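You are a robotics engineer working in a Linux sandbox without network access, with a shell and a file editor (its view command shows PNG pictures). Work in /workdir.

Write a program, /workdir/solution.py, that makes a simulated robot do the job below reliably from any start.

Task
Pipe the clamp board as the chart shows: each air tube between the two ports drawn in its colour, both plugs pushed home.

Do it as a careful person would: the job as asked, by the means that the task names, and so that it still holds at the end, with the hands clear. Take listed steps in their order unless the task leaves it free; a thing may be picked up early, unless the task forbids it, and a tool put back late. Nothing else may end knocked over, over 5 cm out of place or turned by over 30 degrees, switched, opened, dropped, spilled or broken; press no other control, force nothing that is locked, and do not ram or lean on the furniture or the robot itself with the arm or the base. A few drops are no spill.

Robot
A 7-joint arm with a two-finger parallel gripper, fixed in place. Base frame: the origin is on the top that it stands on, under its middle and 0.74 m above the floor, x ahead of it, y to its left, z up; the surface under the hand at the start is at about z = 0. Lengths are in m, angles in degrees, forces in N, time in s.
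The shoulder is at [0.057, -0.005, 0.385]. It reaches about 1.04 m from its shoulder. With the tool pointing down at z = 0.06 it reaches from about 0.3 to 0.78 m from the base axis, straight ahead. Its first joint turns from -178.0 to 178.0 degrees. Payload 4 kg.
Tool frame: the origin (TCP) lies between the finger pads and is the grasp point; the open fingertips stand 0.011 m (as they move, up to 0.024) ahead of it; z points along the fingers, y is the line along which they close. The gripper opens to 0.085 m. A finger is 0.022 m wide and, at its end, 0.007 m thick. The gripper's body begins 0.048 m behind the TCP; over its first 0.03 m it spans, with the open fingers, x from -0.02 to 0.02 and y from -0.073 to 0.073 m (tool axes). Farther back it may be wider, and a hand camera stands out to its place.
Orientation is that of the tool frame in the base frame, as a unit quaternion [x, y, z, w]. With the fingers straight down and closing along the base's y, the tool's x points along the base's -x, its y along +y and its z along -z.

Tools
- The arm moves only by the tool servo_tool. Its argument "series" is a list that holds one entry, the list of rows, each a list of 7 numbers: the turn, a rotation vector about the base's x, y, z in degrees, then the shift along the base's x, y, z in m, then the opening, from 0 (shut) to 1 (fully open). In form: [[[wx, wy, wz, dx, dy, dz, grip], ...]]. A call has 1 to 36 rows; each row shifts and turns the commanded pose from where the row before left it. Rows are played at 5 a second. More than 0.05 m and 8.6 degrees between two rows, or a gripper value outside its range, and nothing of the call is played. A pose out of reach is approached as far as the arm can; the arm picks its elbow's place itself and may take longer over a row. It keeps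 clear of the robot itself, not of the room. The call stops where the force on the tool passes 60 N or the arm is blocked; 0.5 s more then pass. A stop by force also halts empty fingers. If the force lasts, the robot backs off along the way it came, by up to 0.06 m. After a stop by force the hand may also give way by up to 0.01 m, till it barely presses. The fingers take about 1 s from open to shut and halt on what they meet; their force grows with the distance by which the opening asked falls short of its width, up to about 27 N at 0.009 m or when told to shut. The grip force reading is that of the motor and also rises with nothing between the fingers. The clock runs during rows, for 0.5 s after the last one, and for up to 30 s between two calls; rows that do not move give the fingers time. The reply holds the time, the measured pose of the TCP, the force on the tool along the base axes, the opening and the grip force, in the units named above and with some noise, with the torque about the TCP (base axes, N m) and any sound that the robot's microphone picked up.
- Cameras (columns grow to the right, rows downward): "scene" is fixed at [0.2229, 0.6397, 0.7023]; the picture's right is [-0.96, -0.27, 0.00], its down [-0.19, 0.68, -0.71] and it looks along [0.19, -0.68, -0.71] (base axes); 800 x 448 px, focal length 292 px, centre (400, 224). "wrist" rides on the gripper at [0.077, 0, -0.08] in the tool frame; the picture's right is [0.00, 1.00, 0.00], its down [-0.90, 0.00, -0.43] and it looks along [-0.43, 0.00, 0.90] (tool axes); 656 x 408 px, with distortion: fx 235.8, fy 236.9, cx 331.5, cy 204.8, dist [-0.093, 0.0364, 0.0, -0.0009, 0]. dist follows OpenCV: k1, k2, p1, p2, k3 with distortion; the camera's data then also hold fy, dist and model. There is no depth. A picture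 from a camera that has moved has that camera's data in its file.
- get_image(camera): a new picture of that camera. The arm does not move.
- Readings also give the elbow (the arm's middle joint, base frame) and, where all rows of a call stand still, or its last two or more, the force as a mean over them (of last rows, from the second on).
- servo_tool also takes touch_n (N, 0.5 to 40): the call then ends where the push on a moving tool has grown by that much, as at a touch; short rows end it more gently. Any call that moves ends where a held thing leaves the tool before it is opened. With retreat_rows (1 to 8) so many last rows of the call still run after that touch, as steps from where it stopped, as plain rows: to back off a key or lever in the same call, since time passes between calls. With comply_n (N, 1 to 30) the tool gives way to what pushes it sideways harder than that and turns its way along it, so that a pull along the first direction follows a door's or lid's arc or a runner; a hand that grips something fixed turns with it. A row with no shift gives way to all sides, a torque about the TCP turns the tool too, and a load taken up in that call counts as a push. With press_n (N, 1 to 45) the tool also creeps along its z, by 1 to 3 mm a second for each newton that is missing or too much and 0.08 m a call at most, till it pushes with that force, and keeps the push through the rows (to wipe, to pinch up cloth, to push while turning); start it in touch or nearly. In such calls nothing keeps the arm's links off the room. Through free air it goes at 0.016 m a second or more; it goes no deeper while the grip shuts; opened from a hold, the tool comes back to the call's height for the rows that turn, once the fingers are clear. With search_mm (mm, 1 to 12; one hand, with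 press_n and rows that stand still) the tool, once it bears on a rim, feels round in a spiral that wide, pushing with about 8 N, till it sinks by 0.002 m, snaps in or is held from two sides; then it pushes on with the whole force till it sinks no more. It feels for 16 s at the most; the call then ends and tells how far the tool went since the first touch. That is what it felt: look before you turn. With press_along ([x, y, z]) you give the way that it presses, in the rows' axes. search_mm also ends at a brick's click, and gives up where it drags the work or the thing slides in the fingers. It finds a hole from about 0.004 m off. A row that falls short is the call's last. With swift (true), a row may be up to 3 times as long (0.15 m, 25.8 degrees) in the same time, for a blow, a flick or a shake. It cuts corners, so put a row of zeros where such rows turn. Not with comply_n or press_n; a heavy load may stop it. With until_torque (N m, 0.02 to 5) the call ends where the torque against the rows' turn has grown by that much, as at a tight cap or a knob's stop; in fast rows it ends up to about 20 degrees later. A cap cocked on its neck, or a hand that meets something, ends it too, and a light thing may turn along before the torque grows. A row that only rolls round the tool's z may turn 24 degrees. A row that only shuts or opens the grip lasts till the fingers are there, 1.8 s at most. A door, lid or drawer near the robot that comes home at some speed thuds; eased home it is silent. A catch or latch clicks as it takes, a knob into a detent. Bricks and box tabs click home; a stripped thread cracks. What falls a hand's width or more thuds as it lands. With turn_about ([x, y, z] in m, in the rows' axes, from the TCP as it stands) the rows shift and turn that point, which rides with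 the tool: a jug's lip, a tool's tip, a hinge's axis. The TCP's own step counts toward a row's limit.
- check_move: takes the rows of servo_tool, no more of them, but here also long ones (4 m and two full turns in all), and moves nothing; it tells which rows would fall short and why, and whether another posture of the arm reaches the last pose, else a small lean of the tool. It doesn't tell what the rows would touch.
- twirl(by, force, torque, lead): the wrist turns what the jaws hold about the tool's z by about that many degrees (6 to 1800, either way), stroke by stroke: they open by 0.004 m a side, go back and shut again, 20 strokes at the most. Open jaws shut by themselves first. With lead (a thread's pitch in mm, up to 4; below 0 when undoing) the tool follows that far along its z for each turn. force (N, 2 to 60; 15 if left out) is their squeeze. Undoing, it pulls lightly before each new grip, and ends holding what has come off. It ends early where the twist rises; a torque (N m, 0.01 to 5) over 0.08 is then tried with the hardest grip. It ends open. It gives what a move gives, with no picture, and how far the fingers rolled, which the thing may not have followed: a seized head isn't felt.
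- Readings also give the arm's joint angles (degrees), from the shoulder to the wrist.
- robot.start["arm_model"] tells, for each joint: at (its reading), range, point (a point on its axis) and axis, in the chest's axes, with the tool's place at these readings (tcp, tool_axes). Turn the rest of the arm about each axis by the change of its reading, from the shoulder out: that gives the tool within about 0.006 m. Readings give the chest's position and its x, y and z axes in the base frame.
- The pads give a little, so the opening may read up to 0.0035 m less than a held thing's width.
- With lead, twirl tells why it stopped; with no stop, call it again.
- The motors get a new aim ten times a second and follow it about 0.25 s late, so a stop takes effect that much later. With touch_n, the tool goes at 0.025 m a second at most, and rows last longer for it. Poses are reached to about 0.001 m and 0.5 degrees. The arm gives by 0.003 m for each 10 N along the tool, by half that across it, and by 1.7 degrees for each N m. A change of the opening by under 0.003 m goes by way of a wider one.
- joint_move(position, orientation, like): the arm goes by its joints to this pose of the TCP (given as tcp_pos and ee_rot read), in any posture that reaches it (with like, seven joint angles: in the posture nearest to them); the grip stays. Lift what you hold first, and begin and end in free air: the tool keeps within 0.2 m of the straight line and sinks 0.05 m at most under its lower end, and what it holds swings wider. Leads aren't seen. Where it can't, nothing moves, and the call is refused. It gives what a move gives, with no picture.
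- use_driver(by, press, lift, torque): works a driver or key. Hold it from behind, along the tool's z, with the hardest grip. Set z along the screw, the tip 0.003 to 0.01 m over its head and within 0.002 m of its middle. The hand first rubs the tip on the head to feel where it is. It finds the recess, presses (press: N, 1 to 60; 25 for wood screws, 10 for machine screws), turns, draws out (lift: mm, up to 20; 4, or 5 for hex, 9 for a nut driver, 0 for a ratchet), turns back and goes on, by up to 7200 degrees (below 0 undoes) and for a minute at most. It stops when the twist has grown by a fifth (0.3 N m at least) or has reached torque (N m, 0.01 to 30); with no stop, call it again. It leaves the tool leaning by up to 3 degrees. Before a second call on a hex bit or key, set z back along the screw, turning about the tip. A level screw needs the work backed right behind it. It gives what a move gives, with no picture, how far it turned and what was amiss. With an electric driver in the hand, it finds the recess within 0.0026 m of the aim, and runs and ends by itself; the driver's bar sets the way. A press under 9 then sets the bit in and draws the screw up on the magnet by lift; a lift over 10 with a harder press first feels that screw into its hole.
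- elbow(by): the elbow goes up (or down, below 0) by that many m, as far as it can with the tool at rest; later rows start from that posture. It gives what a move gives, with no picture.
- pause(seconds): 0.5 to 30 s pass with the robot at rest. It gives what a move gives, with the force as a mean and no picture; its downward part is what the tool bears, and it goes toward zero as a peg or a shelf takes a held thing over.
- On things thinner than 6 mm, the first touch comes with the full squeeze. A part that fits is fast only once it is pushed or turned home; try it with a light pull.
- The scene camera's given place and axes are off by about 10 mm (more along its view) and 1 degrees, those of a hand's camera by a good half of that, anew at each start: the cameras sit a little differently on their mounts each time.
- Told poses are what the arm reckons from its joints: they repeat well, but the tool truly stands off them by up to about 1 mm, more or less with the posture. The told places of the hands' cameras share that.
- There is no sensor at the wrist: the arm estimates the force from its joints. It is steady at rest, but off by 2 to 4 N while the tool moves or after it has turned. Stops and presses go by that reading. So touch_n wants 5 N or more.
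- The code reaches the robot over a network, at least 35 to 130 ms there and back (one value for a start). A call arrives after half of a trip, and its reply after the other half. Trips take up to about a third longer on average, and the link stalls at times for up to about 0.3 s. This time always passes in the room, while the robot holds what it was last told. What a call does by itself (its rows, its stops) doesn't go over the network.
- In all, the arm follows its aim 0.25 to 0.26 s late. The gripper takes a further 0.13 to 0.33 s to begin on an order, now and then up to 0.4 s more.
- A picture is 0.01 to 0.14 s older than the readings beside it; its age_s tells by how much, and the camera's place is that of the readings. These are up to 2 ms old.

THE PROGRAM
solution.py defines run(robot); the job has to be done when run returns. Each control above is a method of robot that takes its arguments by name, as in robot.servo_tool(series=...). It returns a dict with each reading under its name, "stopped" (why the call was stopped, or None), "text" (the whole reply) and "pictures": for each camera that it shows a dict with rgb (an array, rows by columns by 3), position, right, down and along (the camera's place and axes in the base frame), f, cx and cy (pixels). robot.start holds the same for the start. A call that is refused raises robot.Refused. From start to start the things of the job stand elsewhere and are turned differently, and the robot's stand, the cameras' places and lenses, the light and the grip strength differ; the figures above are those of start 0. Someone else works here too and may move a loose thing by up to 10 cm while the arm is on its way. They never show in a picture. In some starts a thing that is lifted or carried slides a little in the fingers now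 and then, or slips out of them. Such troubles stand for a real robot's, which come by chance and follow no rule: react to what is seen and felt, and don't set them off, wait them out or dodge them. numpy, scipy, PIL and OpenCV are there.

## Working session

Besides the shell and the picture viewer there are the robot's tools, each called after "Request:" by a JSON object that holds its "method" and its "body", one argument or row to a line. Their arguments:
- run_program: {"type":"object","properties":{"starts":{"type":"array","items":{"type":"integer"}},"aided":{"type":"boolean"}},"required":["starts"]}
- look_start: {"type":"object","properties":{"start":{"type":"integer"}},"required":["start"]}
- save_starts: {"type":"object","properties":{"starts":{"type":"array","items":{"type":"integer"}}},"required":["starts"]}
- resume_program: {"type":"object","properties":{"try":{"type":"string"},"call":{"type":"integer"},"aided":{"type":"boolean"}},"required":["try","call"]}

Start 0 reads:
time: 0.0
tcp_pos: [0.4244, 0.1033, 0.3976]
ee_rot: [0.0, 1.0, 0.0, 0.0]
wrist_force: [0.0, 0.0, 0.0]
moment: [0.0, 0.0, 0.0]
finger_gap: 0.0853
grip_force: 0.0
joint angles: [-30.7, 21.1, -63.6, 94.8, 19.4, 76.3, 143.9]
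elbow: [0.181, -0.0819, 0.7801]
chest position: [0.0, -0.0001, 0.3847]
chest axes: [[1.0, 0.0004, 0.0], [-0.0004, 1.0, 0.0], [0.0, 0.0, 1.0]]
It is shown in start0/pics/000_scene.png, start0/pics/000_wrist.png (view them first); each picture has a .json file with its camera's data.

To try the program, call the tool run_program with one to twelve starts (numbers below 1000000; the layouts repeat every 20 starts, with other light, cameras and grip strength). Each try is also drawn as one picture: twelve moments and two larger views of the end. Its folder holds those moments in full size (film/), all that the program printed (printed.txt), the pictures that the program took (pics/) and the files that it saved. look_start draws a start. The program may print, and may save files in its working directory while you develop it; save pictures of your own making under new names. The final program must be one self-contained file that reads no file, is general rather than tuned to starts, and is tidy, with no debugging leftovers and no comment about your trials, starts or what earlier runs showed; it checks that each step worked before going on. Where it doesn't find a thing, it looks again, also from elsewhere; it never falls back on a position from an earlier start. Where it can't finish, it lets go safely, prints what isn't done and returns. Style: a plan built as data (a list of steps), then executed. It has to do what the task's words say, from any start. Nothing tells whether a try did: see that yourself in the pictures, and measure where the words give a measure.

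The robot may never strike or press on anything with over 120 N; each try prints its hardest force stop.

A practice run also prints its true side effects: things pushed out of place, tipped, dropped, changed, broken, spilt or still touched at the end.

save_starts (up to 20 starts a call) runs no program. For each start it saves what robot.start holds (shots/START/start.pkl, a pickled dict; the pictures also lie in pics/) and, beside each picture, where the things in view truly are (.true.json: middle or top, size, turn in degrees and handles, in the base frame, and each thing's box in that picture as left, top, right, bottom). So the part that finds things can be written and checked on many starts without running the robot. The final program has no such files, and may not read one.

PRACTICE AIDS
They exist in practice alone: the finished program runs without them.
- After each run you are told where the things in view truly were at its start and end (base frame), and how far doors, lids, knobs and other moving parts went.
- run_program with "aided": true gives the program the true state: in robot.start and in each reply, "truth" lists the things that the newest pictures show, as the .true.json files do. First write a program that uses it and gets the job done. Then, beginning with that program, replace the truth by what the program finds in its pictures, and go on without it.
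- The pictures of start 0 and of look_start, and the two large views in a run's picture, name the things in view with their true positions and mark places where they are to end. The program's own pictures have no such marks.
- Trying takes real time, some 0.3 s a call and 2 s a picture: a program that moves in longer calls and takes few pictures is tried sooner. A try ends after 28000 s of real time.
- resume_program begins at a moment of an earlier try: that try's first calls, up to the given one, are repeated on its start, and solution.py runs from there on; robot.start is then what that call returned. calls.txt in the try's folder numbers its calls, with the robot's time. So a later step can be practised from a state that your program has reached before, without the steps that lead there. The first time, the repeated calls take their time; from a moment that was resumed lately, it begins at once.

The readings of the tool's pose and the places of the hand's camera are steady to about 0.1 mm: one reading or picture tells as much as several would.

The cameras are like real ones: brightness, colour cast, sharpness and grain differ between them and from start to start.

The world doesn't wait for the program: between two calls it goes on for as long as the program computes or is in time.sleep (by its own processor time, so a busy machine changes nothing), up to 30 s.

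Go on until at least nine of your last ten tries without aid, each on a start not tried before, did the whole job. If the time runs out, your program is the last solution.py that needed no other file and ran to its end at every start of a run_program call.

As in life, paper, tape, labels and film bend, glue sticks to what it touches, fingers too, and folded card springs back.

```bash
cd /workdir; ls -laR . | head -50; cat start0/pics/*.json; nproc; free -g; python3 -c "import cv2, scipy, numpy; print(cv2.__version__, scipy.__version__, numpy.__version__)"
```

```text
.:
total 16
drwxr-xr-x  4 agent agent 4096 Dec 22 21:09 .
drwxr-xr-x 22 root  root  4096 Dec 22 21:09 ..
drwxr-xr-x  2 agent agent 4096 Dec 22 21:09 pics
drwxr-xr-x  3 agent agent 4096 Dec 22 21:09 start0

./pics:
total 8
drwxr-xr-x 2 agent agent 4096 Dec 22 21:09 .
drwxr-xr-x 4 agent agent 4096 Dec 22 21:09 ..

./start0:
total 12
drwxr-xr-x 3 agent agent 4096 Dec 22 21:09 .
drwxr-xr-x 4 agent agent 4096 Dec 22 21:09 ..
drwxr-xr-x 2 agent agent 4096 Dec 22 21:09 pics

./start0/pics:
total 960
drwxr-xr-x 2 agent agent   4096 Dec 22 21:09 .
drwxr-xr-x 3 agent agent   4096 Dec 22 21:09 ..
-rw-r--r-- 1 agent agent    197 Jan  1  1970 000_scene.json
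-rw-r--r-- 1 agent agent 539409 Jan  1  1970 000_scene.png
-rw-r--r-- 1 agent agent    268 Jan  1  1970 000_wrist.json
-rw-r--r-- 1 agent agent 423172 Jan  1  1970 000_wrist.png
{"position": [0.2229, 0.6397, 0.7023], "right": [-0.9634, -0.2681, 0.0], "down": [-0.1892, 0.6798, -0.7086], "along": [0.19, -0.6826, -0.7056], "f": 291.7, "cx": 400.0, "cy": 224.0, "age_s": 0.106}{"position": [0.3473, 0.1032, 0.4778], "right": [0.0009, 1.0, 0.0011], "down": [0.903, -0.0012, 0.4297], "along": [0.4297, 0.0005, -0.903], "f": 235.8, "cx": 331.5, "cy": 204.8, "fy": 236.9, "dist": [-0.093, 0.0364, 0.0, -0.0009, 0], "model": "radial", "age_s": 0.105}2
               total        used        free      shared  buff/cache   available
Mem:               3           0           3           0           0           3
Swap:              0           0           0
4.12.0 1.16.1 2.3.5
```

View /workdir/start0/pics/000_scene.png

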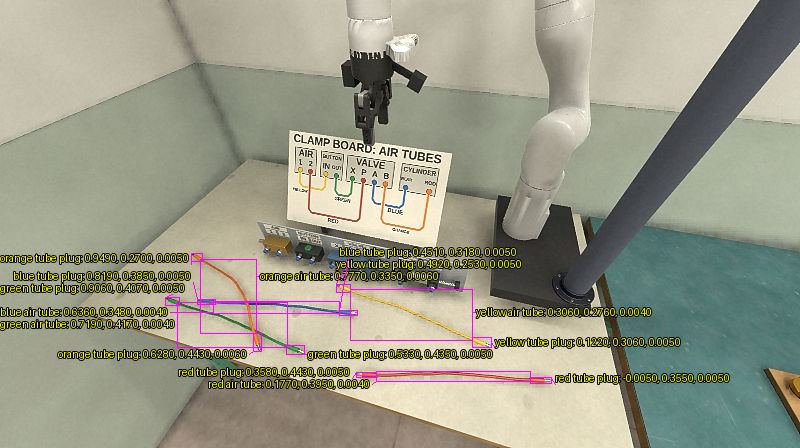

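View /workdir/start0/pics/000_wrist.png

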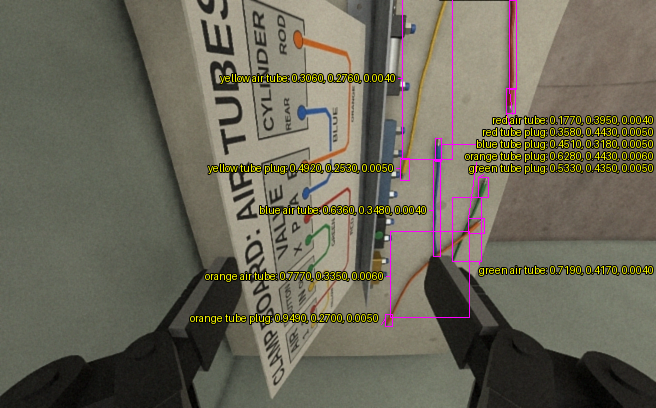

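Request:
{"method": "save_starts", "body": {
  "starts": [0,1,2,3,4,5,6,7,8,9,10,11,12,13,14,15,16,17,18,19]
}}

```text
shots/0: start.pkl, pics/000_scene.true.json, pics/000_wrist.true.json
shots/1: start.pkl, pics/000_scene.true.json, pics/000_wrist.true.json
shots/2: start.pkl, pics/000_scene.true.json, pics/000_wrist.true.json
shots/3: start.pkl, pics/000_scene.true.json, pics/000_wrist.true.json
shots/4: start.pkl, pics/000_scene.true.json, pics/000_wrist.true.json
shots/5: start.pkl, pics/000_scene.true.json, pics/000_wrist.true.json
shots/6: start.pkl, pics/000_scene.true.json, pics/000_wrist.true.json
shots/7: start.pkl, pics/000_scene.true.json, pics/000_wrist.true.json
shots/8: start.pkl, pics/000_scene.true.json, pics/000_wrist.true.json
shots/9: start.pkl, pics/000_scene.true.json, pics/000_wrist.true.json
shots/10: start.pkl, pics/000_scene.true.json, pics/000_wrist.true.json
shots/11: start.pkl, pics/000_scene.true.json, pics/000_wrist.true.json
shots/12: start.pkl, pics/000_scene.true.json, pics/000_wrist.true.json
shots/13: start.pkl, pics/000_scene.true.json, pics/000_wrist.true.json
shots/14: start.pkl, pics/000_scene.true.json, pics/000_wrist.true.json
shots/15: start.pkl, pics/000_scene.true.json, pics/000_wrist.true.json
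shots/16: start.pkl, pics/000_scene.true.json, pics/000_wrist.true.json
shots/17: start.pkl, pics/000_scene.true.json, pics/000_wrist.true.json
shots/18: start.pkl, pics/000_scene.true.json, pics/000_wrist.true.json
shots/19: start.pkl, pics/000_scene.true.json, pics/000_wrist.true.json
```

```bash
cd /workdir; ls -la shots/0 shots/0/pics; cat shots/0/pics/000_scene.true.json; echo; cat shots/0/pics/000_wrist.true.json; python3 -c "
import pickle
d=pickle.load(open('shots/0/start.pkl','rb'))
for k,v in d.items():
    if k!='pictures': print(k,':',v)
for k,v in d['pictures'].items(): print(k,{a:(b if a!='rgb' else b.shape) for a,b in v.items()})
"
```

```text
shots/0:
total 1852
drwxr-xr-x  3 agent agent    4096 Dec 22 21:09 .
drwxr-xr-x 22 agent agent    4096 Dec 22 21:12 ..
drwxr-xr-x  2 agent agent    4096 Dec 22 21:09 pics
-rw-r--r--  1 agent agent 1880944 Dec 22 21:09 start.pkl

shots/0/pics:
total 972
drwxr-xr-x 2 agent agent   4096 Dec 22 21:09 .
drwxr-xr-x 3 agent agent   4096 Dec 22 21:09 ..
-rw-r--r-- 1 agent agent    197 Jan  1  1970 000_scene.json
-rw-r--r-- 1 agent agent 539895 Jan  1  1970 000_scene.png
-rw-r--r-- 1 agent agent   2801 Jan  1  1970 000_scene.true.json
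-rw-r--r-- 1 agent agent    268 Jan  1  1970 000_wrist.json
-rw-r--r-- 1 agent agent 427864 Jan  1  1970 000_wrist.png
-rw-r--r-- 1 agent agent   2680 Jan  1  1970 000_wrist.true.json
{"time_s": 0.0, "things": [{"name": "green air tube", "centre": [0.719, 0.417, 0.004], "corners": [[0.553, 0.433, 0.005], [0.886, 0.409, 0.005], [0.886, 0.409, 0.005], [0.553, 0.433, 0.005]], "top_z": 0.005, "box": [177, 302, 287, 347]}, {"name": "green tube plug", "centre": [0.906, 0.407, 0.005], "size": [0.01, 0.01, 0.044], "yaw": -38.0, "tilt": 90, "foot_top_z": [0.0, 0.01], "box": [165, 297, 179, 305]}, {"name": "green tube plug", "centre": [0.533, 0.435, 0.005], "size": [0.01, 0.01, 0.044], "yaw": 62.0, "tilt": 90, "foot_top_z": [0.0, 0.01], "box": [286, 345, 304, 354]}, {"name": "red air tube", "centre": [0.177, 0.395, 0.004], "corners": [[0.014, 0.359, 0.005], [0.014, 0.359, 0.005], [0.339, 0.438, 0.005], [0.339, 0.438, 0.005]], "top_z": 0.005, "box": [376, 371, 530, 381]}, {"name": "red tube plug", "centre": [0.358, 0.443, 0.005], "size": [0.01, 0.01, 0.044], "yaw": -72.0, "tilt": 90, "foot_top_z": [0.0, 0.01], "box": [356, 372, 376, 377]}, {"name": "red tube plug", "centre": [-0.005, 0.355, 0.005], "size": [0.01, 0.01, 0.044], "yaw": 97.0, "tilt": 90, "foot_top_z": [0.0, 0.01], "box": [530, 377, 551, 383]}, {"name": "orange air tube", "centre": [0.777, 0.335, 0.006], "corners": [[0.643, 0.429, 0.008], [0.93, 0.275, 0.005], [0.93, 0.275, 0.005], [0.643, 0.429, 0.008]], "top_z": 0.01, "box": [200, 259, 256, 333]}, {"name": "orange tube plug", "centre": [0.949, 0.27, 0.005], "size": [0.01, 0.01, 0.044], "yaw": 76.0, "tilt": 90, "foot_top_z": [0.0, 0.01], "box": [191, 253, 202, 261]}, {"name": "orange tube plug", "centre": [0.628, 0.443, 0.006], "size": [0.01, 0.01, 0.044], "yaw": 166.0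, "tilt": 84, "foot_top_z": [-0.002, 0.013], "box": [253, 333, 261, 351]}, {"name": "yellow air tube", "centre": [0.306, 0.276, 0.004], "corners": [[0.142, 0.303, 0.005], [0.472, 0.256, 0.005], [0.472, 0.256, 0.005], [0.142, 0.303, 0.005]], "top_z": 0.005, "box": [350, 289, 472, 340]}, {"name": "yellow tube plug", "centre": [0.492, 0.253, 0.005], "size": [0.01, 0.01, 0.044], "yaw": -92.0, "tilt": 90, "foot_top_z": [0.0, 0.01], "box": [336, 284, 350, 292]}, {"name": "yellow tube plug", "centre": [0.122, 0.306, 0.005], "size": [0.01, 0.01, 0.044], "yaw": 77.0, "tilt": 90, "foot_top_z": [0.0, 0.01], "box": [472, 337, 491, 347]}, {"name": "blue air tube", "centre": [0.636, 0.348, 0.004], "corners": [[0.471, 0.321, 0.005], [0.471, 0.321, 0.005], [0.8, 0.382, 0.005], [0.8, 0.382, 0.005]], "top_z": 0.005, "box": [213, 301, 339, 313]}, {"name": "blue tube plug", "centre": [0.819, 0.385, 0.005], "size": [0.01, 0.01, 0.044], "yaw": -66.0, "tilt": 90, "foot_top_z": [0.0, 0.01], "box": [197, 299, 215, 304]}, {"name": "blue tube plug", "centre": [0.451, 0.318, 0.005], "size": [0.01, 0.01, 0.044], "yaw": 87.0, "tilt": 90, "foot_top_z": [0.0, 0.01], "box": [339, 310, 357, 315]}]}
{"time_s": 0.0, "things": [{"name": "green air tube", "centre": [0.719, 0.417, 0.004], "corners": [[0.553, 0.433, 0.005], [0.886, 0.409, 0.005], [0.886, 0.409, 0.005], [0.553, 0.433, 0.005]], "top_z": 0.005, "box": [452, 197, 481, 261]}, {"name": "green tube plug", "centre": [0.906, 0.407, 0.005], "size": [0.01, 0.01, 0.044], "yaw": -38.0, "tilt": 90, "foot_top_z": [0.0, 0.01]}, {"name": "green tube plug", "centre": [0.533, 0.435, 0.005], "size": [0.01, 0.01, 0.044], "yaw": 62.0, "tilt": 90, "foot_top_z": [0.0, 0.01], "box": [478, 177, 488, 197]}, {"name": "red air tube", "centre": [0.177, 0.395, 0.004], "corners":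 [[0.014, 0.359, 0.005], [0.014, 0.359, 0.005], [0.339, 0.438, 0.005], [0.339, 0.438, 0.005]], "top_z": 0.005, "box": [509, 0, 516, 89]}, {"name": "red tube plug", "centre": [0.358, 0.443, 0.005], "size": [0.01, 0.01, 0.044], "yaw": -72.0, "tilt": 90, "foot_top_z": [0.0, 0.01], "box": [506, 88, 515, 113]}, {"name": "red tube plug", "centre": [-0.005, 0.355, 0.005], "size": [0.01, 0.01, 0.044], "yaw": 97.0, "tilt": 90, "foot_top_z": [0.0, 0.01]}, {"name": "orange air tube", "centre": [0.777, 0.335, 0.006], "corners": [[0.643, 0.429, 0.008], [0.93, 0.275, 0.005], [0.93, 0.275, 0.005], [0.643, 0.429, 0.008]], "top_z": 0.01, "box": [390, 231, 469, 317]}, {"name": "orange tube plug", "centre": [0.949, 0.27, 0.005], "size": [0.01, 0.01, 0.044], "yaw": 76.0, "tilt": 90, "foot_top_z": [0.0, 0.01], "box": [385, 314, 392, 326]}, {"name": "orange tube plug", "centre": [0.628, 0.443, 0.006], "size": [0.01, 0.01, 0.044], "yaw": 166.0, "tilt": 84, "foot_top_z": [-0.002, 0.013], "box": [468, 218, 484, 233]}, {"name": "yellow air tube", "centre": [0.306, 0.276, 0.004], "corners": [[0.142, 0.303, 0.005], [0.472, 0.256, 0.005], [0.472, 0.256, 0.005], [0.142, 0.303, 0.005]], "top_z": 0.005, "box": [402, -1, 452, 159]}, {"name": "yellow tube plug", "centre": [0.492, 0.253, 0.005], "size": [0.01, 0.01, 0.044], "yaw": -92.0, "tilt": 90, "foot_top_z": [0.0, 0.01], "box": [400, 158, 409, 180]}, {"name": "yellow tube plug", "centre": [0.122, 0.306, 0.005], "size": [0.01, 0.01, 0.044], "yaw": 77.0, "tilt": 90, "foot_top_z": [0.0, 0.01]}, {"name": "blue air tube", "centre": [0.636, 0.348, 0.004], "corners": [[0.471, 0.321, 0.005], [0.471, 0.321, 0.005], [0.8, 0.382, 0.005], [0.8, 0.382, 0.005]], "top_z": 0.005, "box": [433, 160, 440, 256]}, {"name": "blue tube plug", "centre": [0.819, 0.385, 0.005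], "size": [0.01, 0.01, 0.044], "yaw": -66.0, "tilt": 90, "foot_top_z": [0.0, 0.01]}, {"name": "blue tube plug", "centre": [0.451, 0.318, 0.005], "size": [0.01, 0.01, 0.044], "yaw": 87.0, "tilt": 90, "foot_top_z": [0.0, 0.01], "box": [435, 138, 441, 161]}]}stopped : None
text : time: 0.0
tcp_pos: [0.4244, 0.1033, 0.3976]
ee_rot: [0.0, 1.0, 0.0, 0.0]
wrist_force: [0.0, 0.0, 0.0]
moment: [0.0, 0.0, 0.0]
finger_gap: 0.0853
grip_force: 0.0
joint angles: [-30.7, 21.1, -63.6, 94.8, 19.4, 76.3, 143.9]
elbow: [0.181, -0.0819, 0.7801]
chest position: [0.0, -0.0001, 0.3847]
chest axes: [[1.0, 0.0004, 0.0], [-0.0004, 1.0, 0.0], [0.0, 0.0, 1.0]]
time : 0.0
tcp_pos : [0.4244, 0.1033, 0.3976]
ee_rot : [0.0, 1.0, 0.0, 0.0]
wrist_force : [0.0, 0.0, 0.0]
moment : [0.0, 0.0, 0.0]
finger_gap : 0.0853
grip_force : 0.0
joint angles : [-30.7, 21.1, -63.6, 94.8, 19.4, 76.3, 143.9]
elbow : [0.181, -0.0819, 0.7801]
chest position : [0.0, -0.0001, 0.3847]
chest axes : [[1.0, 0.0004, 0.0], [-0.0004, 1.0, 0.0], [0.0, 0.0, 1.0]]
arm_model : {'at': [-30.69, 21.08, -63.61, 94.78, 19.37, 76.3, 143.91], 'range': [[-175.0, 175.0], [-126.0, 126.0], [-175.0, 175.0], [2.0, 145.0], [-175.0, 175.0], [-117.0, 117.0], [-175.0, 175.0]], 'point': [[0.06, 0.0, -0.1283], [0.0573, -0.0046, 0.0], [0.1191, -0.0487, 0.1963], [0.181, -0.0822, 0.3947], [0.3415, 0.0422, 0.3474], [0.4246, 0.1029, 0.3222], [0.4245, 0.1031, 0.1548]], 'axis': [[0.0, 0.0, 1.0], [0.5104, 0.86, 0.0], [-0.3092, 0.1835, -0.9331], [-0.492, 0.8088, 0.3221], [-0.7853, -0.572, 0.237], [-0.5888, 0.8083, 0.0], [0.0001, 0.0001, 1.0]], 'slides': [False, False, False, False, False, False, False], 'tcp': [0.4245, 0.103, 0.0127], 'tool_axes': [[-1.0, 0.0002, 0.0001], [0.0002, 1.0, -0.0001], [-0.0001, -0.0001, -1.0]]}
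scene {'position': array([0.2229, 0.6397, 0.7023]), 'right': array([-0.9634, -0.2681,  0.    ]), 'down': array([-0.1892,  0.6798, -0.7086]), 'along': array([ 0.19  , -0.6826, -0.7056]), 'f': 291.7, 'cx': 400.0, 'cy': 224.0, 'age_s': 0.106, 'rgb': (448, 800, 3)}
wrist {'position': array([0.3473, 0.1032, 0.4778]), 'right': array([9.0e-04, 1.0e+00, 1.1e-03]), 'down': array([ 0.903 , -0.0012,  0.4297]), 'along': array([ 4.297e-01,  5.000e-04, -9.030e-01]), 'f': 235.8, 'cx': 331.5, 'cy': 204.8, 'fy': 236.9, 'dist': array([-0.093 ,  0.0364,  0.    , -0.0009,  0.    ]), 'model': 'radial', 'age_s': 0.105, 'rgb': (408, 656, 3)}
```

```bash
cd /workdir; mkdir -p v; python3 -c "
import cv2, numpy as np
for cam in ['scene','wrist']:
  for k in range(0,20,6):
    ims=[cv2.imread(f'shots/{i}/pics/000_{cam}.png') for i in range(k,min(k+6,20))]
    for i,im in enumerate(ims): cv2.putText(im,str(k+i),(5,25),0,0.8,(0,0,255),2)
    while len(ims)<6: ims.append(ims[0]*0)
    cv2.imwrite(f'v/{cam}{k}.png',np.vstack([np.hstack(ims[j:j+2]) for j in (0,2,4)]))
im=cv2.imread('shots/0/pics/000_scene.png')
cv2.imwrite('v/z.png',cv2.resize(im[110:400,150:570],None,fx=4,fy=4,interpolation=cv2.INTER_CUBIC))
"
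```

```text
(no output)
```

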